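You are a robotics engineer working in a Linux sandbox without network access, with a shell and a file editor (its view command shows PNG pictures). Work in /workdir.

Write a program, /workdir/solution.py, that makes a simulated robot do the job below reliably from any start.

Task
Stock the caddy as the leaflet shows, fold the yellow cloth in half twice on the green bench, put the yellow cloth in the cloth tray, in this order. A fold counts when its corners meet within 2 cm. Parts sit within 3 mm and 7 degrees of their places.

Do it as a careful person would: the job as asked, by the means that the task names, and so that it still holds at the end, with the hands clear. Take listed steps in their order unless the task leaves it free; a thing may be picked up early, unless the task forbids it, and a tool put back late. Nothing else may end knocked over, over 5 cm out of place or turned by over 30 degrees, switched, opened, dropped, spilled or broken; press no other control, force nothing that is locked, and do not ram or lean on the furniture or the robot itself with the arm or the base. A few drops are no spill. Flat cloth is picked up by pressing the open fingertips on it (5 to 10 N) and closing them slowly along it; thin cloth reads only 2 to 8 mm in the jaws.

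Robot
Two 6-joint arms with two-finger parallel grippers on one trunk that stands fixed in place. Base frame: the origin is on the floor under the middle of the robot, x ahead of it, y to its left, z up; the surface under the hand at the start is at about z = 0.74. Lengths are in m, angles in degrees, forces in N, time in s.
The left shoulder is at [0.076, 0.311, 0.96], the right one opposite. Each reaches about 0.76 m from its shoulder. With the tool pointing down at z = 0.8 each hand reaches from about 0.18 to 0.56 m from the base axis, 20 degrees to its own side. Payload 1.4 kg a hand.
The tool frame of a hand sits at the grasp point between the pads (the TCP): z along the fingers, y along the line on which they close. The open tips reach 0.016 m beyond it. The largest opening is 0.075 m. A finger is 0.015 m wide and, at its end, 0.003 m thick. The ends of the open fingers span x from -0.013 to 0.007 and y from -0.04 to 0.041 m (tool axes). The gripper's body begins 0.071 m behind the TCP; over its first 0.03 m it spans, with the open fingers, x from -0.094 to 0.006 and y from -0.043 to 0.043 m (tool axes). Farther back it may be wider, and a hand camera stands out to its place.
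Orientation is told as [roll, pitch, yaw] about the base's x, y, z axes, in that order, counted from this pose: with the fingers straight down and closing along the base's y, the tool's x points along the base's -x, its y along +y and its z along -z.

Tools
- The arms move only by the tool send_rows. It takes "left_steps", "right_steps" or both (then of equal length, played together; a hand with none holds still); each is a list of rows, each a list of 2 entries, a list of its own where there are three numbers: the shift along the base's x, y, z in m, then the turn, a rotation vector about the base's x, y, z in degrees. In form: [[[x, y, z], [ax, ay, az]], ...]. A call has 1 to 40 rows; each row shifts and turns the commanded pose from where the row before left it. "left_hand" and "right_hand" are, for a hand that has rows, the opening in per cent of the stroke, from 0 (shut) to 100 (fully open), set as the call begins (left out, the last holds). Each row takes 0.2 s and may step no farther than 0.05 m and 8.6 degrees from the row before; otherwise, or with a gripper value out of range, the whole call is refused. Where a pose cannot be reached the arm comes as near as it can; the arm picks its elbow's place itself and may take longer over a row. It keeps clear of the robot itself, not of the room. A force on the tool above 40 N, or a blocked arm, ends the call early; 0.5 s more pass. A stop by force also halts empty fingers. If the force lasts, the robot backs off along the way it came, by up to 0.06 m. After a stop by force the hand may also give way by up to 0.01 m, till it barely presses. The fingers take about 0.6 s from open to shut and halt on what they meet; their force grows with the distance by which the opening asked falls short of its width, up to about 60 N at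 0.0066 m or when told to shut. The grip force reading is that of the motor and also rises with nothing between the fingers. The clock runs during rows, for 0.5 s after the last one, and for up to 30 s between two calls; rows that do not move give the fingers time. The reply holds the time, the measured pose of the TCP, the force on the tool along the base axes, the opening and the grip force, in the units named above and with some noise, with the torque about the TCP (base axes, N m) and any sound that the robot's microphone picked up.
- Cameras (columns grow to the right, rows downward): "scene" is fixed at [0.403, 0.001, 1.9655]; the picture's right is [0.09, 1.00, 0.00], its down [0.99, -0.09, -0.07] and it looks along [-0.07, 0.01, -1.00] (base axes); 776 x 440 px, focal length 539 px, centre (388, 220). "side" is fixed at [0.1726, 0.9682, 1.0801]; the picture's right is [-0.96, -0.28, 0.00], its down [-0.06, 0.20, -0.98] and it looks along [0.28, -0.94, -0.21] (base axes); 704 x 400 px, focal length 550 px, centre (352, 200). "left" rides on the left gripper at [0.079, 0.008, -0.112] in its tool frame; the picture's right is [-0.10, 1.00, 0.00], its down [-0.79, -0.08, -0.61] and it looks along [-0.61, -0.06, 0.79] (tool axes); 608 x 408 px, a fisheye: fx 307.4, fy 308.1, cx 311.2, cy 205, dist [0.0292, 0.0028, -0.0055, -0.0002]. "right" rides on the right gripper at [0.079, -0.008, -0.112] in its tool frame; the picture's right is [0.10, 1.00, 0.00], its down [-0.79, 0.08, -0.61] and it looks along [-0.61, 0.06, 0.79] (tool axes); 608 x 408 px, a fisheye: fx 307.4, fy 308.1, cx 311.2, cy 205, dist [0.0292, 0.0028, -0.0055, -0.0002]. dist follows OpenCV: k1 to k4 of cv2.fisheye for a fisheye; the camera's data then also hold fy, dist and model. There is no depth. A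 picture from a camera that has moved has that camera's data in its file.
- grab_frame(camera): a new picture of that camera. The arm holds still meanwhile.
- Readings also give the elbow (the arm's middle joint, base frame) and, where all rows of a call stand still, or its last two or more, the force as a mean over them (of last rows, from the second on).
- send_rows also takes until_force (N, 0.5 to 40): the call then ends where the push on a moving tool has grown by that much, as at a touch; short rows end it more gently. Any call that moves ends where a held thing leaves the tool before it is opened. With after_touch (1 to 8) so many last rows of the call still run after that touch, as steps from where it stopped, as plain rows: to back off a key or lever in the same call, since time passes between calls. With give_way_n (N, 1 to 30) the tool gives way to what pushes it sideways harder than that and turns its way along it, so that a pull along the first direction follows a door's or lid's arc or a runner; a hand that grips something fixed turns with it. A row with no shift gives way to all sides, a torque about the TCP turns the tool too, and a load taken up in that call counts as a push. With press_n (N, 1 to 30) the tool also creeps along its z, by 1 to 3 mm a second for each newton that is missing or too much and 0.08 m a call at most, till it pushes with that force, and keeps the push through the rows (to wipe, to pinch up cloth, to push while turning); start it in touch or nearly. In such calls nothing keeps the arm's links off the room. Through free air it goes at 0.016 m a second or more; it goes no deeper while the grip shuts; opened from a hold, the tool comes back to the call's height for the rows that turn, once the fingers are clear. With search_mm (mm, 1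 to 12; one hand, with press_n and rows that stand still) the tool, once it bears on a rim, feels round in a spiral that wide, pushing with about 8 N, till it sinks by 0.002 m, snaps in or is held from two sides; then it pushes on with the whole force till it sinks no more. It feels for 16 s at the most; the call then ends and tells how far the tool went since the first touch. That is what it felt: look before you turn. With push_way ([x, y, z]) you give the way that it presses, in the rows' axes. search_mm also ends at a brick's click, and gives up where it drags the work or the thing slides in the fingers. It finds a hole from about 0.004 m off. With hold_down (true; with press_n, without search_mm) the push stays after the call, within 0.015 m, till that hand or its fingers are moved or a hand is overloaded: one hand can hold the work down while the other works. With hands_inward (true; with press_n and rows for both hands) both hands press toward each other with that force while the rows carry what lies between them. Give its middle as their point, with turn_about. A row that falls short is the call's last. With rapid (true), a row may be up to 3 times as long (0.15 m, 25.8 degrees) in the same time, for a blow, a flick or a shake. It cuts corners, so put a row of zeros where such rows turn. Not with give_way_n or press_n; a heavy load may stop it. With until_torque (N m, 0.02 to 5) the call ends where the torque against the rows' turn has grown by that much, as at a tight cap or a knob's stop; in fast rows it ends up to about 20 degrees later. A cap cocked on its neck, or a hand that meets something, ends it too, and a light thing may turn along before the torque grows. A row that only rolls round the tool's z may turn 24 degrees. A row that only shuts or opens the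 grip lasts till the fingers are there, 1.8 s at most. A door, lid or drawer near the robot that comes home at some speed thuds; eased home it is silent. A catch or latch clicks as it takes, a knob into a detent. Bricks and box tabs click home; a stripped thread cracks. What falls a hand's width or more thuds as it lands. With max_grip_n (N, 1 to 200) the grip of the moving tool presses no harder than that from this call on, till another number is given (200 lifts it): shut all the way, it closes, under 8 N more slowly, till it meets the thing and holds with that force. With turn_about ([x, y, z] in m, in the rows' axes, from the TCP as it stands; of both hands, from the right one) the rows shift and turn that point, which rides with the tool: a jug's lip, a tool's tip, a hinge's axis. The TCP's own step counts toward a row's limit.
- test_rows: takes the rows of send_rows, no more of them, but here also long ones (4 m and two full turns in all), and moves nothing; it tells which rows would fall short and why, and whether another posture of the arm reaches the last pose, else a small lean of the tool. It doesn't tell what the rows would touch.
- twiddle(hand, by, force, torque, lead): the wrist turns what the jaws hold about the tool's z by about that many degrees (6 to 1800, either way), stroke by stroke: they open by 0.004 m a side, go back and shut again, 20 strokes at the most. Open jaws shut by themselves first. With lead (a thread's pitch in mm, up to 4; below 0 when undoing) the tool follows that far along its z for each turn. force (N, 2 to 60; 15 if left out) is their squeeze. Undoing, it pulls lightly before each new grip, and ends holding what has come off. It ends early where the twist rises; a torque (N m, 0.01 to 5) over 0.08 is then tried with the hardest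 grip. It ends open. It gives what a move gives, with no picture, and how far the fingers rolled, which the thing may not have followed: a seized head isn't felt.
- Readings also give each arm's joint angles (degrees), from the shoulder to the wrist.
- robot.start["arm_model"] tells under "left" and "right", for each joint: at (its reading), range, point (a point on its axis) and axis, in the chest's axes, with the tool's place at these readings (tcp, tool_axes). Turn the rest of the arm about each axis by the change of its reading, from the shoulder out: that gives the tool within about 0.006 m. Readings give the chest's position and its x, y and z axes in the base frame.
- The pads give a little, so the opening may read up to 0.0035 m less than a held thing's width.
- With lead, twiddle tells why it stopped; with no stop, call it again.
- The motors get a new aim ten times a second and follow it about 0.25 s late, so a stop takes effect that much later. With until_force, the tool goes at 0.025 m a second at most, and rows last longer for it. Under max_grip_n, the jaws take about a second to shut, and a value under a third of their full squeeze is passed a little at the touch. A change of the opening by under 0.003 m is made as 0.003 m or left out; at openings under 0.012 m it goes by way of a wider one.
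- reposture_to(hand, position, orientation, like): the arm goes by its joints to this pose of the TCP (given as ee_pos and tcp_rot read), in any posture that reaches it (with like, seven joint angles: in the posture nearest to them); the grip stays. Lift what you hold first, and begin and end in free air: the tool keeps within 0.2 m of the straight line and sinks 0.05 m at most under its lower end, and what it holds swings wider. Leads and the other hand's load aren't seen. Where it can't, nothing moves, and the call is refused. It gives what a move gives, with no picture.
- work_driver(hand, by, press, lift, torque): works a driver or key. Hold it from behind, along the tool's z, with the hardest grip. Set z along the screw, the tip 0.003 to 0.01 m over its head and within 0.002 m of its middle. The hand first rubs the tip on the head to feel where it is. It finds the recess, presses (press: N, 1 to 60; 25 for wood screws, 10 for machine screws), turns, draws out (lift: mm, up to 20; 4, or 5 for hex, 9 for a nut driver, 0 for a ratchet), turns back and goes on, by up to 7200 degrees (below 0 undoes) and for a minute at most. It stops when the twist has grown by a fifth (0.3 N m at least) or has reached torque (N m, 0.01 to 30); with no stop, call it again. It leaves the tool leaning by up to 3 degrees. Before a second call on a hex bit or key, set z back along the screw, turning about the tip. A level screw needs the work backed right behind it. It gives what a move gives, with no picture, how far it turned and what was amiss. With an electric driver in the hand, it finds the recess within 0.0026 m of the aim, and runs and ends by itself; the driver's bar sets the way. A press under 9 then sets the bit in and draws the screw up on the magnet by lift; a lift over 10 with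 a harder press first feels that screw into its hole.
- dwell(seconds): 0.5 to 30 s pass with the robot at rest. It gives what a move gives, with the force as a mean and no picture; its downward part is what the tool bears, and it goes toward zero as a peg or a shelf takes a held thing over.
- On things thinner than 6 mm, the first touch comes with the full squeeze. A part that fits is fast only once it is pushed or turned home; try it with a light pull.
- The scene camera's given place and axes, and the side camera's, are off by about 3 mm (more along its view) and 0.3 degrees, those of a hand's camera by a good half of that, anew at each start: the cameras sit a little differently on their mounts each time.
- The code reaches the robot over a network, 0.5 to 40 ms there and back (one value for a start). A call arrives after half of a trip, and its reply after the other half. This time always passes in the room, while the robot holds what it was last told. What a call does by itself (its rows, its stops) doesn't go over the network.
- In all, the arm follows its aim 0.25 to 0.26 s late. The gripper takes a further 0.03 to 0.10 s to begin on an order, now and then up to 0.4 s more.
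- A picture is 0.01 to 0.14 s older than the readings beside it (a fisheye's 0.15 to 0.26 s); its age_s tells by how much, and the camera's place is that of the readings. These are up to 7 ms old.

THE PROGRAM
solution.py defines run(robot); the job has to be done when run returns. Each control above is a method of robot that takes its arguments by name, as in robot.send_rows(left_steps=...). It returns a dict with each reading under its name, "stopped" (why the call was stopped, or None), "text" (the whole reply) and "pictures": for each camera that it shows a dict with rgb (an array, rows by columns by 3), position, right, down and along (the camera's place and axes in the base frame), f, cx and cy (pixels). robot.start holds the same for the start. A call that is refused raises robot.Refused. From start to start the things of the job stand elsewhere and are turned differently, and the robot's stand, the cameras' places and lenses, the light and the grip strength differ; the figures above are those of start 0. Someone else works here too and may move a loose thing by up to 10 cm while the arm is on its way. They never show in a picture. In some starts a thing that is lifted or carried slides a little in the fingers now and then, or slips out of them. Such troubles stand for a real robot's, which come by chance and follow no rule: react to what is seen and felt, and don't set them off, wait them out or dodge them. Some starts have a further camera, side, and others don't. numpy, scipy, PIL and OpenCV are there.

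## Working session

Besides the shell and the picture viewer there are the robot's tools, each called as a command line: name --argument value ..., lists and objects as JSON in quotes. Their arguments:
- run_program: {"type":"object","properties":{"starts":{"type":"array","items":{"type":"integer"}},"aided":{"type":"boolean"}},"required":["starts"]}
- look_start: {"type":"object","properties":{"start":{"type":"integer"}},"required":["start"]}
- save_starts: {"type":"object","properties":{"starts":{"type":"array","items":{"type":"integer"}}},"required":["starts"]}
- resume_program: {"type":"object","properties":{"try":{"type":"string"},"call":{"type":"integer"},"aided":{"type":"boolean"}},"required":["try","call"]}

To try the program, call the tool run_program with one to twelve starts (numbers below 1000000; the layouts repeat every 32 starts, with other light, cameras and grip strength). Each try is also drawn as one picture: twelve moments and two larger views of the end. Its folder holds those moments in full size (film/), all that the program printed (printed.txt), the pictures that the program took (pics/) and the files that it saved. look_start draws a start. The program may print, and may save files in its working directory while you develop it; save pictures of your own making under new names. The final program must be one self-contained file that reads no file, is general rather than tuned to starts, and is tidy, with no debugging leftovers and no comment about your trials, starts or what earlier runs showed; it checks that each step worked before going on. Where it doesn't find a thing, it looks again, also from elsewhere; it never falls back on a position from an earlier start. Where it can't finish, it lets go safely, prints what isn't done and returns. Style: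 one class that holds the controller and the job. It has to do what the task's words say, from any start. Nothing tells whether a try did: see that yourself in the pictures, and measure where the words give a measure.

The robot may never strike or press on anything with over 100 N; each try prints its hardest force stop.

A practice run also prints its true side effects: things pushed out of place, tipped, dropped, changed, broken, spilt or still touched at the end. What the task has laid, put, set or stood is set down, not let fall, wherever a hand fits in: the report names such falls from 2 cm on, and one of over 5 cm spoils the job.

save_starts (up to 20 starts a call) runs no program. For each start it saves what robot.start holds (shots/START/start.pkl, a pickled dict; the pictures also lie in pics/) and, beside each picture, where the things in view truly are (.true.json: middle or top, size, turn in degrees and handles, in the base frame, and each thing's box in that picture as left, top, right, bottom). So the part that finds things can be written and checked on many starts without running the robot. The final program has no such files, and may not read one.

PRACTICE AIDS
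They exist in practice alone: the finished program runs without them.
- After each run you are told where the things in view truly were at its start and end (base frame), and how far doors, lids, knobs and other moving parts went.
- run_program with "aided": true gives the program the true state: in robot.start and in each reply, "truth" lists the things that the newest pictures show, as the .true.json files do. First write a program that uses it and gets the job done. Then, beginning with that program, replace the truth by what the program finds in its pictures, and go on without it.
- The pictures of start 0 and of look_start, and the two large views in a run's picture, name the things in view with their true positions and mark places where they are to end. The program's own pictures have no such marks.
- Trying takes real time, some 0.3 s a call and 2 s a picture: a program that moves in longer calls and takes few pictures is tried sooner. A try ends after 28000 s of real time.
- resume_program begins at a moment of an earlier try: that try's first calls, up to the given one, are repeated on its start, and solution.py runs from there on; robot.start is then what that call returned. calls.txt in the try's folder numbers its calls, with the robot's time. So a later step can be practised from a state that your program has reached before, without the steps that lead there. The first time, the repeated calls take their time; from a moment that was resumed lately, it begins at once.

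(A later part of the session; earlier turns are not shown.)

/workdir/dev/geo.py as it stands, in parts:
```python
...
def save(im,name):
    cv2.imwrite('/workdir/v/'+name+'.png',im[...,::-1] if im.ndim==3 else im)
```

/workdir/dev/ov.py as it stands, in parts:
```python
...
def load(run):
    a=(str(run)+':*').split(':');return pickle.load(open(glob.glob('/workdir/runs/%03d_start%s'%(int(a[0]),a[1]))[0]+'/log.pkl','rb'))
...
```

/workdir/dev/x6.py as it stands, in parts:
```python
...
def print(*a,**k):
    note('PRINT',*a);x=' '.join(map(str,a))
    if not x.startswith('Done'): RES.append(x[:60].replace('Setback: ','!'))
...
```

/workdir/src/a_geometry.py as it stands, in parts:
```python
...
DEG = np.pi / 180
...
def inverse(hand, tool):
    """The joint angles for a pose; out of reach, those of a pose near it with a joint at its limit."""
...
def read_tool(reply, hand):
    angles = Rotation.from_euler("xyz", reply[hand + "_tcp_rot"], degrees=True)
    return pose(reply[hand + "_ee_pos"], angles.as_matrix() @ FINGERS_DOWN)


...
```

```bash
cd /workdir; cat src/b_vision.py
```

```text
# ---------------------------------------------------------------- pictures

# A tone is (log red/green, log blue/green, log brightness), each less that of the bench. A colour is
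# a streak in the first two, from its pale end to its deep one, with a width and a range of brightness.
COLOURS = {
    "bench": ((0, 0), (0, 0), 0.07, -0.8, 0.35), "grey": ((0.2, 0.11), (0.25, 0.21), 0.07, -1.5, 1.3),
    "white": ((0.2, 0.11), (0.23, 0.2), 0.1, 0.2, 1.5), "label": ((0.19, 0.07), (0.13, 0.31), 0.09, -0.8, 0.4),
    "black": ((0.07, 0.04), (0.25, 0.11), 0.17, -3, -0.65), "murky": ((0.02, -0.04), (0.42, -0.19), 0.12, -1.9, -0.6),
    "brown": ((0.35, -0.04), (0.74, -0.34), 0.13, -2, -0.45), "yellow": ((0.32, -0.42), (0.34, -0.9), 0.17, -1, 0.7),
    "orange": ((0.7, -0.28), (0.9, -1.0), 0.14, -0.9, 0.6), "red": ((0.72, -0.02), (1.27, -0.16), 0.15, -1.8, 0.1),
    "purple": ((0.16, 0.3), (0.54, 0.81), 0.11, -1.6, -0.3), "blue": ((-0.06, 0.45), (-0.38, 0.91), 0.17, -1.5, 0.4),
    "green": ((-0.22, -0.14), (-0.58, -0.39), 0.11, -1.2, 0.3),
}


def likeness(tones, colour, shade=0.0):
    """How well tones match a colour, from 0 to 1. shade is how much darker it may be than in the open."""
    pale, deep, width, darkest, brightest = COLOURS[colour]
    red, blue, light = tones[..., 0] - pale[0], tones[..., 1] - pale[1], tones[..., 2]
    dr, db = deep[0] - pale[0], deep[1] - pale[1]
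    depth = np.clip((red * dr + blue * db) / (dr ** 2 + db ** 2 + 1e-9), 0, 1)
    aside = np.maximum(np.hypot(red - depth * dr, blue - depth * db) - width, 0)
    return np.exp(-((aside / 0.04) ** 2 + ((light - np.clip(light, darkest - shade, brightest)) / 0.15) ** 2) / 2)


def camera_pose(picture):
    return pose(picture["position"], Rotation.from_matrix(
        np.array([picture["right"], picture["down"], picture["along"]]).T).as_matrix())


def view_of(picture, usual_tone):
    """A picture made ready for measuring. usual_tone stands in where little of the bench shows."""
    rgb = picture["rgb"].astype(np.float32)
    logs = np.log(cv2.GaussianBlur(rgb, (0, 0), 0.8) + 8)
    tones = np.dstack([logs[..., 0] - logs[..., 1], logs[..., 2] - logs[..., 1], logs.mean(2)])
    bench = (tones[..., 0] < -0.1) & (tones[..., 0] > -0.42) & (tones[..., 1] < 0.02) & (tones[..., 2] > 3.5)
    tone = np.median(tones[bench], 0) if bench.sum() > 4000 else usual_tone
    tones -= tone
    weight, light = (cv2.blur(cv2.blur(layer.astype(np.float32), (61, 61)), (61, 61))
                     for layer in (bench, bench * tones[..., 2]))
    tones[..., 2] -= light / (weight + 0.01)
    return Bag(image=cv2.GaussianBlur(np.log(rgb + 20), (0, 0), 0.6), tones=tones, tone=tone,
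               clear=np.ones(bench.shape, np.uint8), pose=camera_pose(picture), shade=0.0,
               focal=np.array([picture["f"], picture.get("fy", picture["f"])]),
               centre=np.array([picture["cx"], picture["cy"]]),
               fisheye=np.array(picture["dist"]) if picture.get("model") == "fisheye" else None)


def pixels(view, points):
    """Where points, given in the camera's axes, show in its picture."""
    if view.fisheye is None:
        return points[..., :2] / np.maximum(points[..., 2:], 1e-3) * view.focal + view.centre
    aside = np.maximum(np.hypot(points[..., 0], points[..., 1]), 1e-9)
    angle = np.minimum(np.arctan2(aside, points[..., 2]), 1.5)
    bent = angle * np.polyval([*view.fisheye[::-1], 1], angle ** 2)
    return points[..., :2] * (bent / aside)[..., None] * view.focal + view.centre


def project(view, points):
    return pixels(view, apply(inv(view.pose), points))


def sample(image, spots):
    """The image's values at pixel positions of any shape; zero outside it."""
    flat = spots.reshape(-1, 2).astype(np.float32)
    padded = np.resize(flat, (len(flat) // 1024 + 1, 1024, 2)) if len(flat) else np.zeros((1, 1024, 2), np.float32)
    values = cv2.remap(image, padded, None, cv2.INTER_LINEAR).reshape(-1, *image.shape[2:])
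    return values[:len(flat)].reshape(spots.shape[:-1] + image.shape[2:])


def mask_out(view, hulls):
    """Marks the picture's rim and what lies behind convex pieces, given by their corners, as not clear."""
    for corners in hulls:
        points = corners[:, None] + np.linspace(0, 1, 7)[:, None, None, None] * (corners - corners[:, None])
        points = apply(inv(view.pose), points.reshape(-1, 3))
        points = points[unit(points)[:, 2] > 0.3]
        if len(points):
            cv2.fillConvexPoly(view.clear, cv2.convexHull(pixels(view, points).astype(np.int32)), 0)
    if view.fisheye is not None:
        view.clear &= cv2.circle(np.zeros_like(view.clear), tuple(int(c) for c in view.centre), 340, 1, -1)
    view.clear = cv2.erode(view.clear, np.ones((9, 9), np.uint8), borderValue=0)


def colour_support(view, kind, points, normals, shifts=0, seen=True):
    """How well the colours agree with a kind whose skin lies at points, which may hold many placings."""
    spots = project(view, points) + shifts
    weights = np.maximum((unit(view.pose[:3, 3] - points) * normals).sum(-1) - 0.15, 0) * seen
    total = weights.sum(-1) + 1e-6
    weights = weights * sample(view.clear, spots)
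    tones = sample(view.tones, spots)
    matches, shares = [], []
    for colour, band in kind.bands:
        area = weights[..., band].sum(-1)
        matches.append((weights[..., band] * likeness(tones[..., band, :], colour, view.shade)).sum(-1) / (area + 1e-6))
        shares.append(np.minimum(area / total, 0.15) + 1e-6)
    logs = (np.log(np.array(matches) + 0.1) * shares).sum(0) / np.sum(shares, 0)
    return (np.exp(logs) - 0.1) * np.minimum(weights.sum(-1) / total / 0.3, 1)


def contrast(kind, change):
    """The size of a change in the log image, counting colour more than brightness."""
    light = change.mean(-1, keepdims=True)
    return np.sqrt(light[..., 0] ** 2 * (not kind.outline) + 3 * ((change - light) ** 2).sum(-1))


def firmness(slope):
    return slope ** 2 / (slope ** 2 + 0.04 ** 2)


def visible_edges(view, kind, frame, others):
    """The visible edge points in the kind's frame, their pixels, their normals there, and the share in view."""
    eye = view.pose[:3, 3]
    step = 4 * norm(eye - apply(frame, kind.middle)) / view.focal[0]
    points, directions = edges(kind.outline or kind.shape, apply(inv(frame), eye), max(step, kind.reach / 25))
    own = ~hidden(apply(frame, points), eye, [(kind, frame)])
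    points, directions = points[own], directions[own]
    spots = project(view, apply(frame, points))
    along = unit(project(view, apply(frame, points + 1e-4 * directions)) - spots)
    keep = sample(view.clear, spots) > 0
    keep[keep] = ~hidden(apply(frame, points[keep]), eye, others)
    return points[keep], spots[keep], along[keep, ::-1] * (-1, 1), keep.sum() / max(len(keep), 1)


def nearest_edges(offsets, slopes, expected, spread):
    """On each profile across an edge, the firm step nearest to where it is expected, and its weight."""
    peaks = (slopes[:, 1:-1] >= slopes[:, :-2]) & (slopes[:, 1:-1] > slopes[:, 2:])
    merit = peaks * firmness(slopes[:, 1:-1]) * np.exp(-0.5 * ((offsets[1:-1] - expected[:, None]) / spread) ** 2)
    row, best = np.arange(len(slopes)), merit.argmax(1)
    before, top, after = (slopes[row, best + k] for k in range(3))
    fine = np.clip(0.25 * (before - after) / np.minimum(before - 2 * top + after, -1e-9), -0.25, 0.25)
    return offsets[best + 1] + fine, merit[row, best]


def best_shift(view, kind, frame, spots, normals, radius):
    """The shift in the picture, within a radius, at which a kind's edges and colours agree best."""
    span = np.arange(-radius, radius + 0.1, max(1.0, radius / 24))
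    shifts = lattice(span, span)
    shifts = shifts[norm(shifts, axis=1) <= radius, None]
    few = slice(None, None, len(spots) // 150 + 1)
    at, across = spots[few] + shifts, normals[few]
    support = firmness(contrast(kind, sample(view.image, at + across) - sample(view.image, at - across)) / 2)
    merit = (support * sample(view.clear, at)).mean(1) * (1 - 0.2 * (norm(shifts[:, 0], axis=1) / radius) ** 2)
    likely = np.argsort(-merit)[:150]
    colours = colour_support(view, kind, apply(frame, kind.points), kind.normals @ frame[:3, :3].T, shifts[likely])
    return shifts[likely[np.argmax(merit[likely] * (0.3 + colours))], 0]


def register(view, kind, frame, covariance, others):
    """Fits a kind's edges to the picture, starting from a pose with the covariance of its twist.

    Gives None if too little of it would show; else the twist found, its covariance, the share
    of the thing that is in view, and how well its edges and colours agree with the picture.
    """
    twist, information, offsets = np.zeros(6), inv(covariance), np.arange(-7, 7.1, 0.5)
    for stage, spread in enumerate((None, 2.5, 1.6, 1.0)):
        placed = frame @ nudge(twist)
        points, spots, normals, share = visible_edges(view, kind, placed, others)
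        if len(points) < (10 if share > 0.15 else 30):
            return None
        moved = [project(view, apply(frame @ nudge(twist + step), points)) for step in 1e-5 * np.eye(6)]
        jacobian = np.stack([((there - spots) * normals).sum(1) / 1e-5 for there in moved], 1)
        if stage == 0:
            radius = 3.5 * np.sqrt(np.percentile(((jacobian @ covariance) * jacobian).sum(1), 80))
            if radius > 3:
                shift = best_shift(view, kind, placed, spots, normals, min(radius, 60))
                weighted = jacobian.T / len(points)
                twist = np.linalg.solve(information + weighted @ jacobian, weighted @ (normals @ shift))
            continue
        line = spots[:, None] + np.arange(-7.5, 7.6, 0.5)[:, None] * normals[:, None]
        beside = normals[:, None, ::-1] * (-1, 1)
        profile = sum(sample(view.image, line + k * beside) for k in (-1.5, 0, 1.5)) / 3
        slopes, start = contrast(kind, profile[:, 2:] - profile[:, :-2]), twist
        for _ in range(3):
            found, weights = nearest_edges(offsets, slopes, jacobian @ (twist - start), spread)
            weighted = jacobian.T * weights
            posterior = inv(information + weighted @ jacobian)
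            twist = posterior @ weighted @ (found + jacobian @ start)
    placed = frame @ nudge(twist)
    points = apply(placed, kind.points)
    colours = colour_support(view, kind, points, kind.normals @ placed[:3, :3].T,
                             seen=~hidden(points, view.pose[:3, 3], others))
    return Bag(twist=twist, covariance=posterior, pose=placed, share=share, edges=weights.mean(),
               quality=weights.mean() * np.sqrt(max(colours, 0)), surprise=np.sqrt(twist @ information @ twist))


def convincing(fit, least=0.33):
    return fit is not None and fit.edges > 0.42 and fit.quality > least


def resting(kind, lying):
    """A kind's poses on the bench about the vertical through its middle: upright, or on its side."""
    if not lying:
        yaws = [0] if kind.round else np.arange(0, 90 if kind is TRAY else 180, 7.5) * DEG
        return [pose(TABLE * UP, rot_z(yaw)) for yaw in yaws]
    return [pose((TABLE + kind.half[0]) * UP, rot_z(yaw) @ rot_y(np.pi / 2)) @ pose(-kind.middle[2] * UP)
            for yaw in np.arange(0, 360, 12) * DEG]


def resting_doubt(frame, shift, yaw, tipping=0.2 * DEG):
    """The covariance of the twist of a thing that rests on the bench, but only roughly at this pose."""
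    axes = np.kron(np.eye(2), frame[:3, :3])
    return axes.T @ np.diag(np.square([shift, shift, 0.08 * tipping, tipping, tipping, yaw])) @ axes


def on_bench(view, points):
    """The share of the clear ones among points, along their last axis but one, that show bench or cloth."""
    spots = project(view, points)
    clear, tones = sample(view.clear, spots), sample(view.tones, spots)
    return (clear * np.maximum(likeness(tones, "bench"), likeness(tones, "yellow"))).sum(-1) / (clear.sum(-1) + 1)


def detect(view, kind, places, others, lying=False):
    """The best convincing fit of a kind that rests on the bench near any of the places, or None."""
    large = kind in (CADDY, TRAY)
    offsets = np.c_[places, np.zeros(len(places))]
    radius = kind.reach if lying else norm(kind.half) if not kind.round else kind.half[0]
    ring = np.array([heading_vector(angle) for angle in np.arange(0, 360, 18) * DEG])
    surround = np.minimum(on_bench(view, offsets[:, None] + (radius + 10 * MM) * ring + TABLE * UP) / 0.55, 1)
    core = offsets[:, None] + 0.6 * kind.half.min() * ring[::4] + TABLE * UP
    core = core + UP * (kind.half[0] if lying else kind.middle[2] * np.linspace(0.5, 1.8, 5)[:, None])
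    promising = (surround > 0.5) & (on_bench(view, core) < (0.3 if large else 0.7))
    offsets, surround = offsets[promising], surround[promising]
    few = np.random.default_rng(0).permutation(len(kind.points))[:50 if large else 140]
    sketch = Bag(bands=[(colour, band[few]) for colour, band in kind.bands])
    frames, merits, fits = resting(kind, lying), [], []
    for frame in frames:
        merits.append(surround * colour_support(view, sketch, apply(frame, kind.points[few]) + offsets[:, None],
                                                kind.normals[few] @ frame[:3, :3].T))
        if not lying and not kind.round:
            margin = apply(frame, loop(kind.shape[0], 16 * MM, 0, kind.reach / 3)[0])
            merits[-1] *= 0.5 + 0.5 * on_bench(view, margin + offsets[:, None])
    merits = np.array(merits)
    for _ in range(6):
        if merits.size == 0 or merits.max() < 0.2:
            break
        which, where = np.unravel_index(merits.argmax(), merits.shape)
        merits[:, norm(offsets - offsets[where], axis=1) < 0.3 * kind.reach] = 0
        for spin in (0, 180) if kind is CADDY else (0,) if kind.round else (0, -15, 15, -30, 30):
            frame = pose(offsets[where], rot_z(spin * DEG)) @ frames[which]
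            yaw = 0.01 * DEG if kind.round and not lying else 6 * DEG
            fit = register(view, kind, frame, resting_doubt(frame, 4 * MM, yaw), others)
            if convincing(fit, 0.47) and fit.share > 0.4 and not overlaps(kind, fit.pose, others):
                fits.append(fit)
    return max(fits, key=lambda fit: fit.quality, default=None)


def overlaps(kind, frame, others):
    middle = apply(frame, kind.middle)
    return any((abs(apply(inv(there), middle)[:2]) < other.half + 0.4 * kind.half.min()).all()
               and abs(apply(inv(there), middle)[2]) < other.height + 0.04 for other, there in others)


def table_map(view, layer, height=TABLE, cell=CELL):
    """A layer of the picture laid out on a level plane, and the place of each of its cells."""
    xs, ys = np.arange(0.1, 1.1, cell), np.arange(-0.85, 0.85, cell)
    places = lattice(xs, ys, [height]).reshape(len(xs), len(ys), 3)
    return sample(layer.astype(np.float32), project(view, places)), places


def room_map(view, *colours):
    """A function that tells how far places lie within the part of the bench that shows these colours; outside, below 0."""
    layer, places = table_map(view, np.max([likeness(view.tones, colour) for colour in colours], 0) * view.clear)
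    inside = cv2.medianBlur((layer > 0.15).astype(np.uint8), 5)
    depth = CELL * (cv2.distanceTransform(inside, cv2.DIST_L2, 5) - cv2.distanceTransform(1 - inside, cv2.DIST_L2, 5))
    return lambda points: sample(depth, (points[..., 1::-1] - places[0, 0, 1::-1]) / CELL)


def largest_patch(mask):
    count, labels, stats, _ = cv2.connectedComponentsWithStats(mask.astype(np.uint8))
    return labels == 1 + stats[1:, cv2.CC_STAT_AREA].argmax() if count > 1 else np.zeros(mask.shape, bool)


def find_leaflet(view, others):
    """The four corners of the leaflet that leans back behind the work, foot first, or None."""
    paper, places = table_map(view, likeness(view.tones, "white") * view.clear)
    bench = largest_patch(table_map(view, likeness(view.tones, "bench"))[0] > 0.5).astype(np.uint8)
    cv2.fillConvexPoly(bench, cv2.convexHull(cv2.findNonZero(bench)), 1)
    paper = (paper > 0.3) & (places[..., 0] > 0.56) & (bench > 0)
    for kind, frame in others:
        paper &= (abs(apply(inv(frame), places)[..., :2]) > kind.half + 0.012).any(-1)
    paper = largest_patch(cv2.morphologyEx(paper.astype(np.uint8), cv2.MORPH_CLOSE, np.ones((5, 5), np.uint8)))
    if paper.sum() < 300:
        return None
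    hull = cv2.approxPolyDP(cv2.convexHull(places[paper][:, :2].astype(np.float32)), 0.008, True)[:, 0]
    sides = [(a, b) for a, b in zip(hull, np.roll(hull, -1, 0)) if a[1] - b[1] > max(1.7 * abs(a[0] - b[0]), 0.12)]
    if not sides:
        return None
    foot = np.c_[np.array(min(sides, key=lambda side: side[0][0] + side[1][0])), [TABLE] * 2]
    return np.r_[foot, foot + 0.125 * np.cross(UP, unit(foot[1] - foot[0])) + 0.265 * UP]


def cloth_patch(view):
    """The yellow cloth on the bench: its area, the points of its outline with their normals, and which are in clear view."""
    cell = CELL / 2
    yellow, places = table_map(view, likeness(view.tones, "yellow", view.shade), TABLE + MM, cell)
    clear = table_map(view, view.clear, TABLE + MM, cell)[0] > 0.99
    patch = cv2.morphologyEx(((yellow > 0.5) & clear).astype(np.uint8), cv2.MORPH_CLOSE, np.ones((3, 3), np.uint8))
    contours = cv2.findContours(patch, cv2.RETR_EXTERNAL, cv2.CHAIN_APPROX_NONE)[0]
    areas = np.array([cv2.contourArea(contour) * cell ** 2 for contour in contours])
    if areas.max(initial=0) < 0.001:
        return None
    kept = np.flatnonzero(areas > (0.5 if view.fisheye is None else 0.05) * areas.max())
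    columns, rows = np.concatenate([contours[k][:, 0] for k in kept]).T
    free = cv2.erode(clear.astype(np.uint8), np.ones((5, 5), np.uint8))[rows, columns] > 0
    slopes = np.gradient(cv2.GaussianBlur(patch.astype(np.float32), (0, 0), 2))
    normals = -unit(np.c_[slopes[0][rows, columns], slopes[1][rows, columns], np.zeros(len(rows))])
    return Bag(area=areas[kept].sum(), rim=places[rows, columns] + cell / 2 * normals, normals=normals, free=free)


def corners_of(patch):
    """The corners of the box round a patch of cloth, anticlockwise from the near right one."""
    box = np.c_[cv2.boxPoints(cv2.minAreaRect(patch.rim[:, :2].astype(np.float32))), [TABLE] * 4]
    return box[np.argsort([wrap(bearing(corner - box.mean(0))) for corner in box])]
```

```bash
cd /workdir; cat dev/dbg.py dev/x6.py dev/xa.py dev/xb.py dev/v_.py
```

```text
import pickle,time,traceback
np.set_printoptions(precision=1,suppress=True,linewidth=220)
TN={'caddy':'caddy','tray':'cloth tray','tissue pack':'blue tissue pack','dropper bottle':'dropper bottle','air blower':'red air blower','finger cot jar':'finger cot jar','swab tube':'swab tube','inspection torch':'purple inspection torch'}
LOG=[]
_print=print
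def note(*a): LOG.append(' '.join(map(str,a)))
def print(*a,**k): note('PRINT',*a);_print(*[str(x)[:150] for x in a])
class Tap:
    def __init__(s,robot): s.r=robot;s.start=robot.start;s.Refused=robot.Refused;s.log=[('start',{},robot.start)];s.truth={};s.time=0;s.n=0
    def __getattr__(s,k):
        def f(**kw):
            r=getattr(s.r,k)(**kw);s.log.append((k,kw,r));s.time=r.get('time',s.time);s.n+=1
            for t in r.get('truth') or []:
                if t['name']!='cloth tray' or 'top' in t: s.truth[t['name']]=t
            if k!='test_rows':
                ex=[l for l in r['text'].split('\n') if k!='grab_frame' and (not l.startswith(('left_','right_','chest','time','left joints','right joints')))]
                if ex or r['stopped']: note('    TEXT',k,r['stopped'],ex)
            return r
        return f
class Dbg(Job):
    def say(s,*a): note('[%d %.0f]'%(s.robot.n,s.robot.time),*a)
    def accept(s,name,f):
        Job.accept(s,name,f)
        if f is not None: s.notes.append('%s%s %.2f/%.2f/%.1f'%(name[:3],'' if name in s.view.seen else '!',f.edges,f.quality,f.surprise))
    notes=[]
    def look(s,camera):
        s.notes=[];t=time.time();r=Job.look(s,camera);s.say('look',camera,'%.1fs'%(time.time()-t),'; '.join(s.notes))
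        s.robot.log.append(('state',dict(camera=camera,eye=s.eye(camera),frames={n:s.frame(n) for n in [*HANDS,*s.things]},seen=r,leaflet=s.leaflet,gap={h:s.arms[h].gap for h in HANDS},parents={n:t.parent for n,t in s.things.items()}),None));return r
    def find(s,name,*a,**k):
        s.notes=[];r=Job.find(s,name,*a,**k);s.say('find',name,a,k,r,s.frame(name)[:3,3]*1000 if r else '',s.notes);return r
    def follow(s,paths,**kw):
        Job.follow(s,paths,**kw)
        if VERBOSE: s.say('  move',*['%s %s err %s'%(h,s.frame(h)[:3,3]*1000,(s.frame(h)[:3,3]-forward(h,p[-1])[:3,3])*1000) for h,p in paths.items()])
    def terr(s,n):
        t=s.robot.truth.get(TN[n])
        if t is None: return None
        return (apply(s.frame(n),KINDS[n].height/2*UP)-t.get('centre',t.get('top')))*1000
VERBOSE=False
def run(robot):
    tap=Tap(robot);j=Dbg(tap)
    try: experiment(j)
    except Exception as e: note(traceback.format_exc());_print('EXC',repr(e)[:200])
    finally: pickle.dump(tap.log,open('log.pkl','wb'));open('log.txt','w').write('\n'.join(LOG)+'\n')
P=dict(redo=0)
SHOW=False
def cl(j,tag,*cams):
    if cams:
        for c in (cams if tag in('pinched','undone','arch','seed','grown') else cams[:1] if SHOW else ()): j.robot.grab_frame(camera=c)
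    t=j.robot.truth.get('yellow cloth')
    if t is None: return
    c=np.array(t['own_corners'])*1000
    ex=[]
    if tag in('touch','pinched','raised'):
        for h in HANDS if j.folds<2 else cams:
            tip=apply(j.frame(h),TIP)*1000;y=j.frame(h)[:3,1]
            ex+=[h[0],tip.round().astype(int).tolist(),'roll %.1f'%(y[2]/DEG),'d',((c-tip)@y).round().astype(int).tolist()]
    j.say('CLOTH',tag,c.round().astype(int).tolist(),*ex,'top',t.get('top_z'))
    r=lambda v:v.round().astype(int).tolist()
    ctr=np.array(t['centre'])*1000
    if tag=='survey' and j.folds==1:
        R=rot_z(bearing(ctr-c.mean(0)));note('F1',r((c[0]-c[3])@R),r((c[1]-c[2])@R))
    if tag in('FOLD2','TRAY','LAUNCH'): RES.append('%s %d'%(tag,max(norm(a-b) for a in c for b in c)))
    if j.folds==2 or tag=='FOLD2':
        R=rot_z(bearing(ctr-c.mean(0))+np.pi/4)
        note('  S',tag,[r((x-c.mean(0))@R) for x in c],round(max(norm(a-b) for a in c for b in c)),'top',t.get('top_z'))
    return c
Dbg.cl=cl
def wrapm(name):
    f=getattr(Job,name)
    def g(s,*a,**k):
        t=time.time()
        try: r=f(s,*a,**k)
        except RuntimeError as e: s.say('<<',name,a[:1],'FAILED',e);raise
        if name=='route': s.say('== route',a[0],'tilt %.0f'%(np.arccos(-r.grasp[2,2])/DEG),None if r.seat is None else r.seat[:3,3]*1000,'%.1fs'%(time.time()-t))
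        else: s.say('<<',name,a[:1],r,'gap %.1f'%(1000*s.arms['left'].gap))
        return r
    setattr(Dbg,name,g)
for n in ('route','pick','insert','set_down','regain','search_for','let_go','trace'): wrapm(n)
_ch=Dbg.check_hold
def ch(s,n):
    r=_ch(s,n);e=apply(inv(s.socket(n)),s.frame(n)[:3,3])*1000
    if norm(e)<60: s.say('     at',n,e,'tip %.1f'%(np.arccos(min(1,s.frame(n)[2,2]))/DEG),'F',s.arms['left'].force)
    return r
Dbg.check_hold=ch

VAR={};RES=[]
def redo(s):
    r=P['redo'] and s.folds==1
    if r: P['redo']-=1
    return r
Dbg.redo=redo
_ins=Dbg.insert
def ins(s,name):
    if P.get('drop')==name[:3]:
        P['drop']=None;F=s.frame('left');s.move({'left':shifted(F,.01*UP)@pose(rotation=rot_y(-24*DEG))});s.grip({'left':STROKE},rows=4);s.move({'left':shifted(s.frame('left'),.04*UP)});raise RuntimeError('TEST drop')
    s.bias=np.array(P.pop('off')[1:]+(0,))*MM if P.get('off',[0])[0]==name[:3] else 0*UP
    try: return _ins(s,name)
    finally: s.bias=0*UP
Dbg.insert=ins;Dbg.bias=0*UP
Dbg.socket=lambda s,n:Job.socket(s,n)@pose(s.bias)
def sock(j):
    T=j.robot.truth;out=[]
    if 'caddy' not in T or 'caddy' not in j.things: return
    c=T['caddy'];y=bearing(j.frame('caddy')[:,0]);R=rot_z(y+wrap(c['yaw']*DEG-y,np.pi/2))
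    for n,k in ITEMS.items():
        t=T.get(TN[n],{});d=(np.array(t.get('centre',t.get('top',[0]*3)))-c['centre'])@R*1000
        e=norm(d[:2]-k.socket);z=t.get('foot_top_z',[0])[0]*1000-750.5
        if e>3.5 or abs(z)>2.5 or t.get('tilt',0)>6: out.append('%s %.0f z%.0f t%s'%(n[:3],e,z,t.get('tilt')))
    RES.append('SOCK '+(' '.join(out) or 'ok'))
def sc(s):
    try:
        if P.get('skip'):
            s.look_from_above()
            for side in (.3,-.3): s.peer('left',s.frame('caddy')[:3,3],side)
        else: Job.stock_caddy(s)
    finally:
        if not P.get('skip'): sock(s)
        if P.get('only'): note(traceback.format_exc());raise KeyboardInterrupt
Dbg.stock_caddy=sc
def print(*a,**k):
    note('PRINT',*a);x=' '.join(map(str,a))
    if not x.startswith('Done'): RES.append(x[:60].replace('Setback: ','!'))
def experiment_(j):
    k=min(VAR,key=lambda k:norm(j.scene_pose[:3,3]-k),default=None)
    V=VAR[k] if k is not None and norm(j.scene_pose[:3,3]-k)<1e-3 else {};P.update(V);note('VAR',V);ITEMS['air blower'].squeeze=P.get('sq',ITEMS['air blower'].squeeze)
    try: j.work()
    except KeyboardInterrupt: pass
    finally: _print(*RES,'t%.0f'%j.robot.time);note('RES',*RES)
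PICK=None

def sc(s):
    if not P.get('skip'):
        try: Job.stock_caddy(s)
        finally: sock(s)
    else:
        s.look_from_above()
        for side in (.45,0,-.45): s.peer('left',s.frame('caddy')[:3,3],side)
        s.peer('left',s.frame('air blower' if 'air blower' in s.things else 'caddy')[:3,3])
Dbg.stock_caddy=sc
def stow(s):
    if P.get('stop'): s.cl('FOLD2');raise KeyboardInterrupt
    Job.stow_cloth(s)
Dbg.stow_cloth=stow
def experiment(j):
    tt=[t for t in j.robot.start.get('truth') or [] if t['name']=='cloth tray' and 'top' in t];V=VARS[PICK(tt[0]['top']) if tt and PICK else int(round(abs(j.scene_pose[:3,3]).sum()*1e4))%len(VARS)];P.update(V);exec(V.get('do',''),globals());note('VAR',V);RES.append(V.get('name',''))
    try: j.work()
    except KeyboardInterrupt: pass
    finally: _print(*RES,'t%.0f'%j.robot.time);note('RES',*RES)

def pinch(s,goals):
    if s.folds:
        k=s.trial=getattr(s,'trial',-1)+1
        T=P.get('trials',[{}]);vars(RIDGE).update(RID0);vars(RIDGE).update(T[min(k,len(T)-1)]);P['redo']=int(k<len(T)-1)
        if k<len(T): s.bad_pinches=0
        s.say('TRIAL',k,vars(RIDGE))
    return Job.pinch(s,goals)
RID0=dict(vars(RIDGE))
Dbg.pinch=pinch

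VARS=[dict(name='A')]
```

```bash
cd /workdir/dev; grep -n "RIM\|FLOOR" ../src/a_geometry.py | head -5; cat cal.py; OMP_NUM_THREADS=1 timeout 60 python cal.py 056:2026 145 163 | cut -c1-200; ls ../runs/056_start2026/pics | sed -n 60,90p | tr '\n' ' '
```

```text
380:FLOOR, RIM, WALL = 10.5, 33.5, 3
406:    [solid([(0, 0), (0, FLOOR)], half=(97.8, 63.6)),
407:     solid([(WALL, FLOOR), (WALL, RIM)], ITEMS["tissue pack"].socket, half=(11.2, 27.2), bore=0),
408:     *(solid([(bore + WALL, FLOOR), (bore + WALL, RIM)], ITEMS[name].socket, bore=bore) for name, bore in BORES.items())],
import sys,glob,pickle
exec(open('/workdir/src/a_geometry.py').read())
np.set_printoptions(precision=1,suppress=True,linewidth=200)
a,b=sys.argv[1].split(':');L=[x for x in pickle.load(open('/workdir/runs/%03d_start%s/log.pkl'%(int(a),b),'rb')) if x[0]!='state']
for n in range(int(sys.argv[2]),int(sys.argv[3])):
    k,kw,r=L[n]
    if k=='grab_frame': print(n,k,kw);continue
    o={x:(round(v,1) if isinstance(v,float) else v) for x,v in kw.items() if 'steps' not in x and x not in('position','orientation')}
    print(n,k[:6],o,[(x[0],len(v),(np.sum(v,0)*[[1000],[1]]).round().astype(int).tolist()) for x,v in kw.items() if 'steps' in x],*['%s %s %s g%.1f F%s'%(h[0],(np.array(r[h+'_ee_pos'])*1000).round().astype(int),np.round(r[h+'_tcp_rot']).astype(int),r[h+'_finger_gap']*1000,np.round(r[h+'_ft_force']).astype(int)) for h in HANDS],(r['stopped'] or '')[:50])
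145 send_r {} [('l', 6, [[7, 0, 44], [0, -1, 0]])] l [528 161 822] [ -1 -41 -16] g20.6 F[-1  0 -2] r [ 200 -483  979] [  0 -10 -52] g75.0 F[ 0 -1  0] 
146 grab_frame {'camera': 'left'}
147 send_r {} [('l', 24, [[156, 11, 21], [3, 2, 5]])] l [683 172 834] [  2 -37 -13] g20.6 F[ 4 -2 -2] r [ 200 -483  979] [  0 -10 -52] g75.0 F[ 0 -1  0] 
148 grab_frame {'camera': 'left'}
149 grab_frame {'camera': 'left'}
150 dwell {'seconds': 0.5} [] l [687 171 844] [  2 -38 -13] g20.6 F[ 4 -1 -1] r [ 200 -483  979] [  0 -10 -52] g75.0 F[1 0 0] 
151 grab_frame {'camera': 'left'}
152 dwell {'seconds': 0.5} [] l [687 171 844] [  2 -38 -13] g20.6 F[ 4  0 -1] r [ 200 -483  979] [  0 -10 -52] g75.0 F[ 1  0 -1] 
153 grab_frame {'camera': 'left'}
154 send_r {} [('l', 12, [[-12, 0, 0], [-6, -18, 0]])] l [659 176 821] [  0 -53 -13] g20.6 F[-5  0 -3] r [ 200 -483  979] [  0 -10 -52] g75.0 F[ 0 -1  0] 
155 grab_frame {'camera': 'left'}
156 send_r {} [('l', 4, [[0, -7, -19], [1, 0, 0]])] l [665 172 825] [  0 -55 -13] g20.6 F[-6  2  1] r [ 200 -483  979] [  0 -10 -52] g75.0 F[0 0 0] 
157 grab_frame {'camera': 'left'}
158 send_r {} [('l', 23, [[8, -2, -20], [6, 18, 0]])] l [682 168 821] [  2 -38 -14] g20.6 F[-3  2  0] r [ 200 -483  979] [  0 -10 -52] g75.0 F[ 0 -1  0] 
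159 grab_frame {'camera': 'left'}
160 send_r {} [('l', 4, [[0, -4, -16], [-1, 0, 0]])] l [681 168 809] [  2 -38 -14] g20.6 F[-3  2  2] r [ 200 -483  979] [  0 -10 -52] g75.0 F[ 0 -1  0] 
161 grab_frame {'camera': 'left'}
162 send_r {'max_grip_n': 200, 'left_hand': np.float64(38.7)} [('l', 3, [[0, 0, 0], [0, 0, 0]])] l [687 165 811] [  1 -40 -14] g28.6 F[-4  1  0] r [ 200 -483  979] [  0 -10 -52] g75.0 F[ 1 -1  1] 
072_left.png 074_left.json 074_left.png 076_left.json 076_left.png 079_left.json 079_left.png 081_left.json 081_left.png 084_left.json 084_left.png 086_left.json 086_left.png 088_left.json 088_left.png 091_left.json 091_left.png 093_left.json 093_left.png 097_left.json 097_left.png 101_left.json 101_left.png 103_left.json 103_left.png 105_left.json 105_left.png 107_left.json 107_left.png 110_left.json 110_left.png 
```

```bash
cd /workdir; sed -n '/^def strain_of/,/^def [a-z]*_[a-z]*(/p' src/a_geometry.py | head -60; grep -n "^def \|^[A-Z_]* *=" src/a_geometry.py | cut -c1-170
```

```text
def strain_of(hand, tool, opening, obstacles):
    """How awkward a pose of a hand is; infinite if it is out of reach or too tight."""
    heights = apply(tool, hand_corners(opening))[:, 2] - TABLE
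    aloof = body_margin(hand, tool)
    if heights.min() < 2 * MM or aloof <= 0:
        return np.inf
    q = inverse(hand, tool)
    margin = min(joint_margin(q), joint_margin(inverse(hand, shifted(tool, 0.04 * UP))))
    if margin < 1.5 * DEG:
        return np.inf
    near = obstacles[norm(obstacles - tool[:3, 3], axis=1) < 0.2]
    room = min(hand_distance(apply(inv(tool), near), opening).min(initial=1), heights[:8 * len(HAND_BOXES)].min())
    if room < MM:
        return np.inf
    sight = np.linspace(apply(tool, HAND_CAMERA), tool[:3, 3] - 0.03 * UP, 12)[:-2]
    blocked = norm(near[:, None] - sight, axis=2).min(initial=1) < 12 * MM
    return (10 * MM / room) ** 2 + (12 * MM / aloof) ** 2 + (8 * DEG / margin) ** 2 + blocked + norm(q[4:]) ** 2 / 2


def arm_hulls(hand, q, opening):
19:MM = 0.001
20:DEG = np.pi / 180
21:TABLE = 0.74
22:CELL = 4 * MM
23:UP = np.array([0.0, 0.0, 1.0])
24:HANDS = ("left", "right")
29:def rot_x(angle):
34:def rot_y(angle):
39:def rot_z(angle):
44:def turn(vector):
48:def turn_vector(matrix):
52:def pose(position=(0, 0, 0), rotation=np.eye(3)):
58:def apply(frame, points):
62:def shifted(frame, shift):
66:def nudge(twist):
70:def difference(start, end):
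76:def blend(start, end, share):
80:def unit(vector):
84:def bearing(vector):
88:def heading_vector(angle):
92:def wrap(angle, period=2 * np.pi):
96:def lattice(*axes):
102:SHOULDER = {"left": np.array([0.06, 0.3, 0.96]), "right": np.array([0.06, -0.3, 0.96])}
104:WRIST_TO_TCP = np.array([0.044, 0.0, 0.1663])
105:FINGERS_DOWN = np.diag([-1.0, 1.0, -1.0])
106:JOINT_LOW = np.array([-140, -80, -66, -84, -84, -114]) * DEG
107:JOINT_HIGH = np.array([140, 114, 82, 84, 84, 114]) * DEG
108:JOINT_LAG = np.array([0.25, 0.65, 0.45, 0.45, 0.35, 0.3]) * DEG
109:JOINT_STIFFNESS = np.array([80.0, 80.0, 80.0, 10.0, 10.0, 10.0])
110:STROKE = 0.075
111:FINGER_TIP = 0.016
114:def chain(hand, q):
128:def forward(hand, q):
132:def levers(hand, q, point):
138:def inverse(hand, tool):
154:def joint_margin(q):
158:def leaning(heading, tilt):
163:def read_tool(reply, hand):
168:def row_between(start, end):
172:def straight(hand, start, end, count=None):
179:FINGER = np.array([[-66, -97, 25], [-55, -97, 25], [-45, -78, 23], [-30, -52, 17], [-10, -35, 9], [16, -13, 3]])
180:FINGER_FRONT = 7
181:HAND_BOXES = np.array([[[-97, -50, -108], [7, 50, -64]],
184:HAND_CAMERA = np.array([0.079, 0.0, -0.112])
187:def hand_distance(points, opening):
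199:def body_margin(hand, tool):
209:def hand_hulls(opening):
221:def hand_corners(opening):
225:def hands_apart(first, second):
230:def strain_of(hand, tool, opening, obstacles):
249:def arm_hulls(hand, q, opening):
259:def solid(profile, at=(0, 0), half=None, bore=None, marks=None):
268:def distance(shape, points):
282:def midpoints(start, end, step):
287:def loop(part, radius, height, step):
302:def skin(shape, step):
319:def edges(shape, eye, step):
352:def hidden(points, eye, bodies):
366:def kind_of(shape, paint, step=5 * MM, squeeze=45, outline=None, **more):
381:ITEMS = {
403:LEAFLET_STEPS = (("tissue pack", "dropper bottle", "air blower"), ("finger cot jar", "swab tube", "inspection torch"))
404:BORES = {"dropper bottle": 17.3, "air blower": 22.7, "finger cot jar": 20.2, "swab tube": 12.2, "inspection torch": 10.1}
405:CADDY = kind_of(
410:TRAY = kind_of(
413:KINDS = {"caddy": CADDY, "tray": TRAY, **ITEMS}
```

```bash
cd /workdir/dev; cat > jj.py <<'E'
import sys,glob,pickle
exec(open('/workdir/src/a_geometry.py').read())
np.set_printoptions(precision=1,suppress=True,linewidth=200)
a,b=sys.argv[1].split(':');L=[x for x in pickle.load(open('/workdir/runs/%03d_start%s/log.pkl'%(int(a),b),'rb')) if x[0]!='state']
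for n in range(int(sys.argv[2]),int(sys.argv[3])):
    k,kw,r=L[n]
    if k=='grab_frame':
        p=r['pictures'][kw['camera']];print(n,k,np.array(p['position'])*1000,r.get('time'));continue
    print(n,k[:6],r['time'],r['left_joint angles'] if 'left_joint angles' in r else [x for x in r if 'joint' in x],inverse('left',read_tool(r,'left'))/DEG)
    if k=='send_rows' and len(sys.argv)>4: print((np.array(kw['left_steps'])*[[1000],[1]]).reshape(-1,6).round(1))
E
OMP_NUM_THREADS=1 timeout 60 python jj.py 056:2026 145 163; OMP_NUM_THREADS=1 timeout 60 python jj.py 056:2026 154 155 1;  OMP_NUM_THREADS=1 timeout 60 python jj.py 056:2026 147 148 1
python - <<'E'
from PIL import Image
import glob,os
fs=sorted(glob.glob('/workdir/runs/056_start2026/pics/1[456]*_left.png'))
fs=[f for f in fs if 145<=int(os.path.basename(f)[:3])<=165][:9];print([os.path.basename(f) for f in fs])
W=Image.new('RGB',(1260,846))
for i,f in enumerate(fs): W.paste(Image.open(f).resize((420,282)),(i%3*420,i//3*282))
W.save('/workdir/v/a.png')
E
```

```text
145 send_r 216.5 [16.1, 32.4, 0.0, 107.9, -1.0, 88.7, -0.1] [-16.1  32.4  17.8  -1.   -1.3   0.1]
146 grab_frame [402.2 207.8 855.1] None
147 send_r 222.3 [11.9, 78.5, 0.0, 16.2, 48.7, 90.7, -1.2] [-11.9  74.7 -66.   44.7   0.7   1.2]
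148 grab_frame [555.6 206.6 874.5] None
149 grab_frame [560.5 205.5 885.4] None
150 dwell 224.0 [11.9, 76.4, 0.0, 18.6, 46.8, 90.7, -1.2] [-11.9  73.8 -66.   44.    0.8   1.2]
151 grab_frame [559.3 206.2 882.9] None
152 dwell 225.0 [11.9, 76.4, 0.0, 18.7, 46.8, 90.7, -1.2] [-11.9  73.8 -66.   44.    0.8   1.2]
153 grab_frame [559.3 206.3 882.9] None
154 send_r 228.6 [11.5, 51.5, 0.0, 81.8, -6.5, 89.3, -0.7] [-11.5  51.5  -8.2  -6.5  -0.7   0.7]
155 grab_frame [526.2 213.4 824.3] None
156 send_r 230.3 [11.9, 51.8, 0.0, 81.1, -7.5, 89.6, -0.5] [-12.   51.8  -8.9  -7.5  -0.3   0.5]
157 grab_frame [531.7 209.  825.5] None
158 send_r 235.8 [12.2, 70.8, 0.0, 35.2, 35.6, 90.7, -1.5] [-12.2  70.9 -55.   35.8   0.7   1.6]
159 grab_frame [554.8 204.5 859.9] None
160 send_r 237.8 [12.3, 70.9, 0.0, 37.5, 33.4, 90.8, -1.5] [-12.3  70.9 -52.4  33.4   0.9   1.4]
161 grab_frame [553.5 204.5 848.5] None
162 send_r 239.7 [12.3, 71.3, 0.0, 37.4, 31.6, 90.2, -1.2] [-12.3  71.3 -52.7  31.7   0.2   1.2]
154 send_r 228.6 [11.5, 51.5, 0.0, 81.8, -6.5, 89.3, -0.7] [-11.5  51.5  -8.2  -6.5  -0.7   0.7]
[[-1.1 -0.  -0.  -0.5 -1.7 -0. ]
 [-1.1 -0.  -0.  -0.5 -1.7 -0. ]
 [-1.1 -0.  -0.  -0.5 -1.7 -0. ]
 [-1.1 -0.  -0.  -0.5 -1.7 -0. ]
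 [-1.1 -0.  -0.  -0.5 -1.7 -0. ]
 [-1.1 -0.  -0.  -0.5 -1.7 -0. ]
 [-1.1 -0.  -0.  -0.5 -1.7 -0. ]
 [-1.1 -0.  -0.  -0.5 -1.7 -0. ]
 [-1.1 -0.  -0.  -0.5 -1.7 -0. ]
 [-1.1 -0.  -0.  -0.5 -1.7 -0. ]
 [-1.1 -0.  -0.  -0.5 -1.7 -0. ]
 [ 0.   0.   0.   0.   0.   0. ]]
147 send_r 222.3 [11.9, 78.5, 0.0, 16.2, 48.7, 90.7, -1.2] [-11.9  74.7 -66.   44.7   0.7   1.2]
[[ -3.2   2.2  23.8   0.6   1.2   0.2]
 [ -0.7   0.2  28.    0.    0.1  -0. ]
 [ -0.6   0.2  28.    0.    0.    0. ]
 [ -0.6   0.2  28.    0.    0.    0. ]
 [ -0.5   0.1  28.    0.    0.    0. ]
 [ 13.9  -0.6  -7.8   0.7   1.2   0.1]
 [ 13.2  -0.5   2.4   0.2  -0.    0.3]
 [ 12.7  -0.2   1.8   0.1  -0.    0.3]
 [ 12.1   0.1   1.2   0.1  -0.    0.3]
 [ 11.5   0.3   0.6   0.1  -0.    0.3]
 [ 10.8   0.6  -0.    0.1  -0.    0.3]
 [ 10.1   0.9  -0.6   0.1  -0.    0.3]
 [  9.4   1.2  -1.1   0.1  -0.    0.3]
 [  8.7   1.4  -1.7   0.1  -0.    0.3]
 [  7.9   1.7  -2.2   0.1  -0.    0.3]
 [  7.1   2.   -2.8   0.1  -0.    0.3]
 [  6.3   2.2  -3.3   0.1  -0.    0.3]
 [  5.5   2.4  -3.7   0.1  -0.    0.3]
 [  4.6   2.7  -4.2   0.1  -0.    0.3]
 [ 11.8  -2.5 -18.4  -0.2  -1.    0. ]
 [  7.5  -1.6 -21.7  -0.   -0.   -0. ]
 [  6.7  -1.4 -22.7  -0.   -0.    0. ]
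 [  1.8  -0.4 -30.3   0.2   0.9  -0. ]
 [  0.    0.    0.    0.    0.    0. ]]
['145_left.png', '148_left.png', '150_left.png', '152_left.png', '154_left.png', '156_left.png', '160_left.png', '163_left.png']
```

View /workdir/v/a.png

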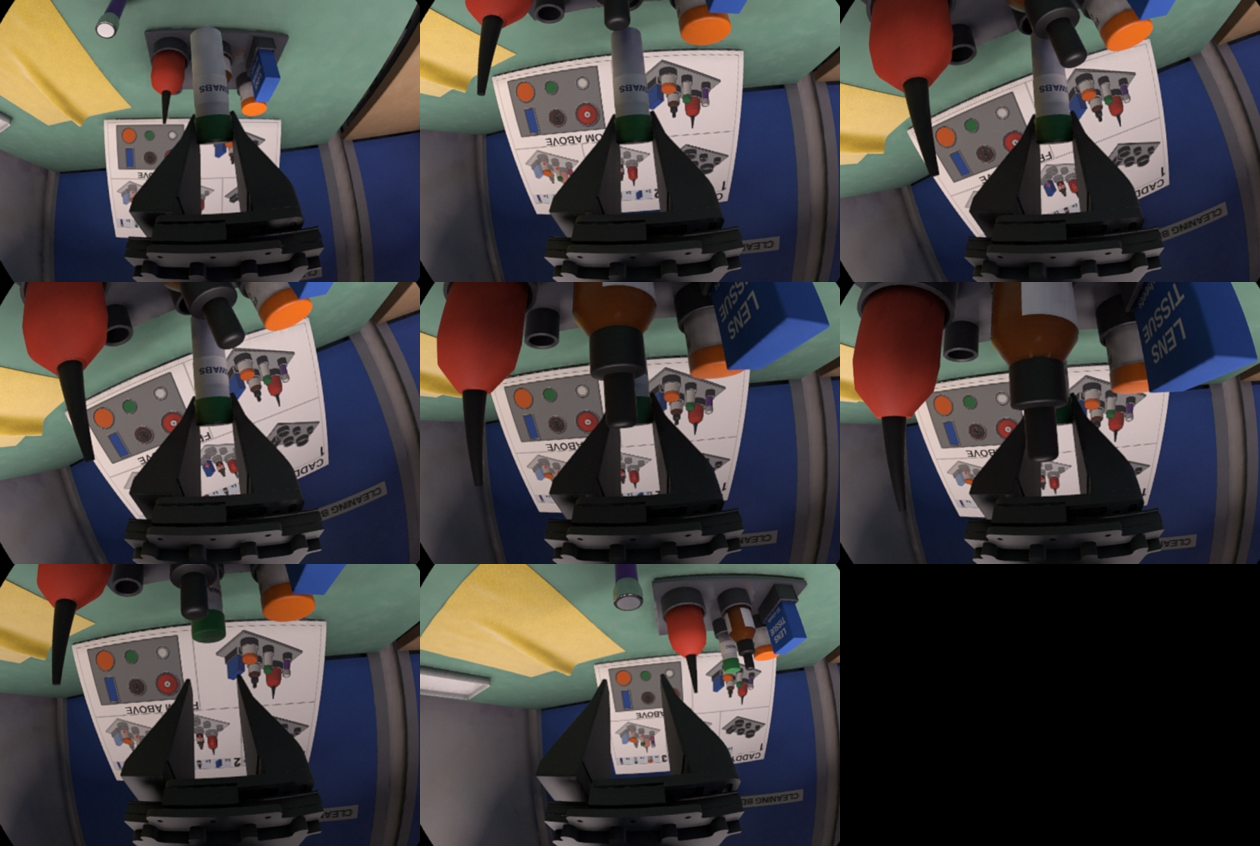

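```bash
cd /workdir; sed -n 100,178p src/a_geometry.py; python - <<'E'
import pickle
s=pickle.load(open('/workdir/runs/056_start2026/log.pkl','rb'))[0][2]
for j in s['arm_model']['left']['joints'] if isinstance(s['arm_model']['left'],dict) and 'joints' in s['arm_model']['left'] else [s['arm_model']['left']]: print(str(j)[:900])
E
```

```text
# ---------------------------------------------------------------- the arms

SHOULDER = {"left": np.array([0.06, 0.3, 0.96]), "right": np.array([0.06, -0.3, 0.96])}
SHOULDER_LINK, UPPER_ARM, FOREARM, WRIST_LINK = 0.02, 0.264, (0.245, 0.06), 0.0739
WRIST_TO_TCP = np.array([0.044, 0.0, 0.1663])
FINGERS_DOWN = np.diag([-1.0, 1.0, -1.0])
JOINT_LOW = np.array([-140, -80, -66, -84, -84, -114]) * DEG
JOINT_HIGH = np.array([140, 114, 82, 84, 84, 114]) * DEG
JOINT_LAG = np.array([0.25, 0.65, 0.45, 0.45, 0.35, 0.3]) * DEG
JOINT_STIFFNESS = np.array([80.0, 80.0, 80.0, 10.0, 10.0, 10.0])
STROKE = 0.075
FINGER_TIP = 0.016


def chain(hand, q):
    """The tool's pose, and each joint's axis and a point on it."""
    base = rot_z(q[0])
    pitch = base @ rot_y(q[1] + q[2] + q[3])
    shoulder = SHOULDER[hand] + SHOULDER_LINK * base[:, 0]
    elbow = shoulder + UPPER_ARM * (base @ rot_y(q[1]))[:, 2]
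    knuckle = elbow + base @ rot_y(q[1] + q[2]) @ (FOREARM[0], 0, FOREARM[1])
    wrist = knuckle + WRIST_LINK * pitch[:, 0]
    rotation = pitch @ rot_z(q[4]) @ rot_x(q[5]) @ rot_y(np.pi / 2)
    axes = [UP, base[:, 1], base[:, 1], base[:, 1], pitch[:, 2], rotation[:, 2]]
    points = [SHOULDER[hand], shoulder, elbow, knuckle, wrist, wrist]
    return pose(wrist + rotation @ WRIST_TO_TCP, rotation), np.array(axes), np.array(points)


def forward(hand, q):
    return chain(hand, q)[0]


def levers(hand, q, point):
    """How a point that rides with the tool moves with each joint, one row a joint."""
    tool, axes, points = chain(hand, q)
    return np.cross(axes, apply(tool, point) - points)


def inverse(hand, tool):
    """The joint angles for a pose; out of reach, those of a pose near it with a joint at its limit."""
    wrist = apply(tool, -WRIST_TO_TCP) - SHOULDER[hand]
    azimuth = bearing(wrist)
    r = rot_z(-azimuth) @ tool[:3, :3] @ rot_y(-np.pi / 2)
    pitch = np.arctan2(-r[2, 0], r[0, 0])
    out = norm(wrist[:2]) - SHOULDER_LINK - WRIST_LINK * np.cos(pitch)
    up = wrist[2] + WRIST_LINK * np.sin(pitch)
    fore, crook = np.hypot(*FOREARM), np.arctan2(*FOREARM)
    bend = np.arccos(np.clip((out ** 2 + up ** 2 - UPPER_ARM ** 2 - fore ** 2) / (2 * UPPER_ARM * fore), -1, 1))
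    elbow = np.clip(bend - crook, JOINT_LOW[2], JOINT_HIGH[2])
    shoulder = np.arctan2(out, up) - np.arctan2(fore * np.sin(elbow + crook), UPPER_ARM + fore * np.cos(elbow + crook))
    return np.clip([azimuth, shoulder, elbow, wrap(pitch - shoulder - elbow), np.arcsin(np.clip(r[1, 0], -1, 1)),
                    np.arctan2(-r[1, 2], r[1, 1])], JOINT_LOW, JOINT_HIGH)


def joint_margin(q):
    return min((q - JOINT_LOW).min(), (JOINT_HIGH - q).min())


def leaning(heading, tilt):
    """The tool's axes with the fingers leaning from straight down toward a heading."""
    return rot_z(heading) @ rot_y(-tilt) @ FINGERS_DOWN


def read_tool(reply, hand):
    angles = Rotation.from_euler("xyz", reply[hand + "_tcp_rot"], degrees=True)
    return pose(reply[hand + "_ee_pos"], angles.as_matrix() @ FINGERS_DOWN)


def row_between(start, end):
    return np.array([end[:3, 3] - start[:3, 3], turn_vector(end[:3, :3] @ start[:3, :3].T) / DEG])


def straight(hand, start, end, count=None):
    """Joint angles along the straight way between two poses."""
    count = count or int(norm(end[:3, 3] - start[:3, 3]) / 0.03) + 1
    return [inverse(hand, blend(start, end, k / count)) for k in range(1, count + 1)]


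# The gripper in its tool frame, in mm: a finger as (z, back edge, thickness), the rest as boxes.
{'at': [17.15, 15.04, 0.0, 92.14, 73.23, 90.19, 17.13], 'range': [[-148.0, 173.0], [-88.0, 118.0], [0.0, 0.0], [2.0, 175.0], [-88.0, 88.0], [2.0, 178.0], [-118.0, 118.0]], 'point': [[0.06, 0.3, -0.0409], [0.0791, 0.2941, 0.0], [0.0791, 0.2941, 0.0], [0.1446, 0.2739, 0.255], [0.3852, 0.1996, 0.2399], [0.4224, 0.1882, 0.1656], [0.3845, 0.2, 0.1306]], 'axis': [[0.0, 0.0, -1.0], [0.2949, 0.9555, 0.0], [0.0, 0.0, 0.0], [0.2949, 0.9555, 0.0], [0.2949, 0.9555, 0.0], [0.9555, -0.2949, -0.0071], [0.0058, -0.0053, 1.0]], 'slides': [False, False, False, False, False, False, False], 'tcp': [0.3397, 0.2007, -0.0001], 'tool_axes': [[-1.0, 0.0004, 0.0058], [0.0004, 1.0, 0.0053], [-0.0058, 0.0053, -1.0]]}
```

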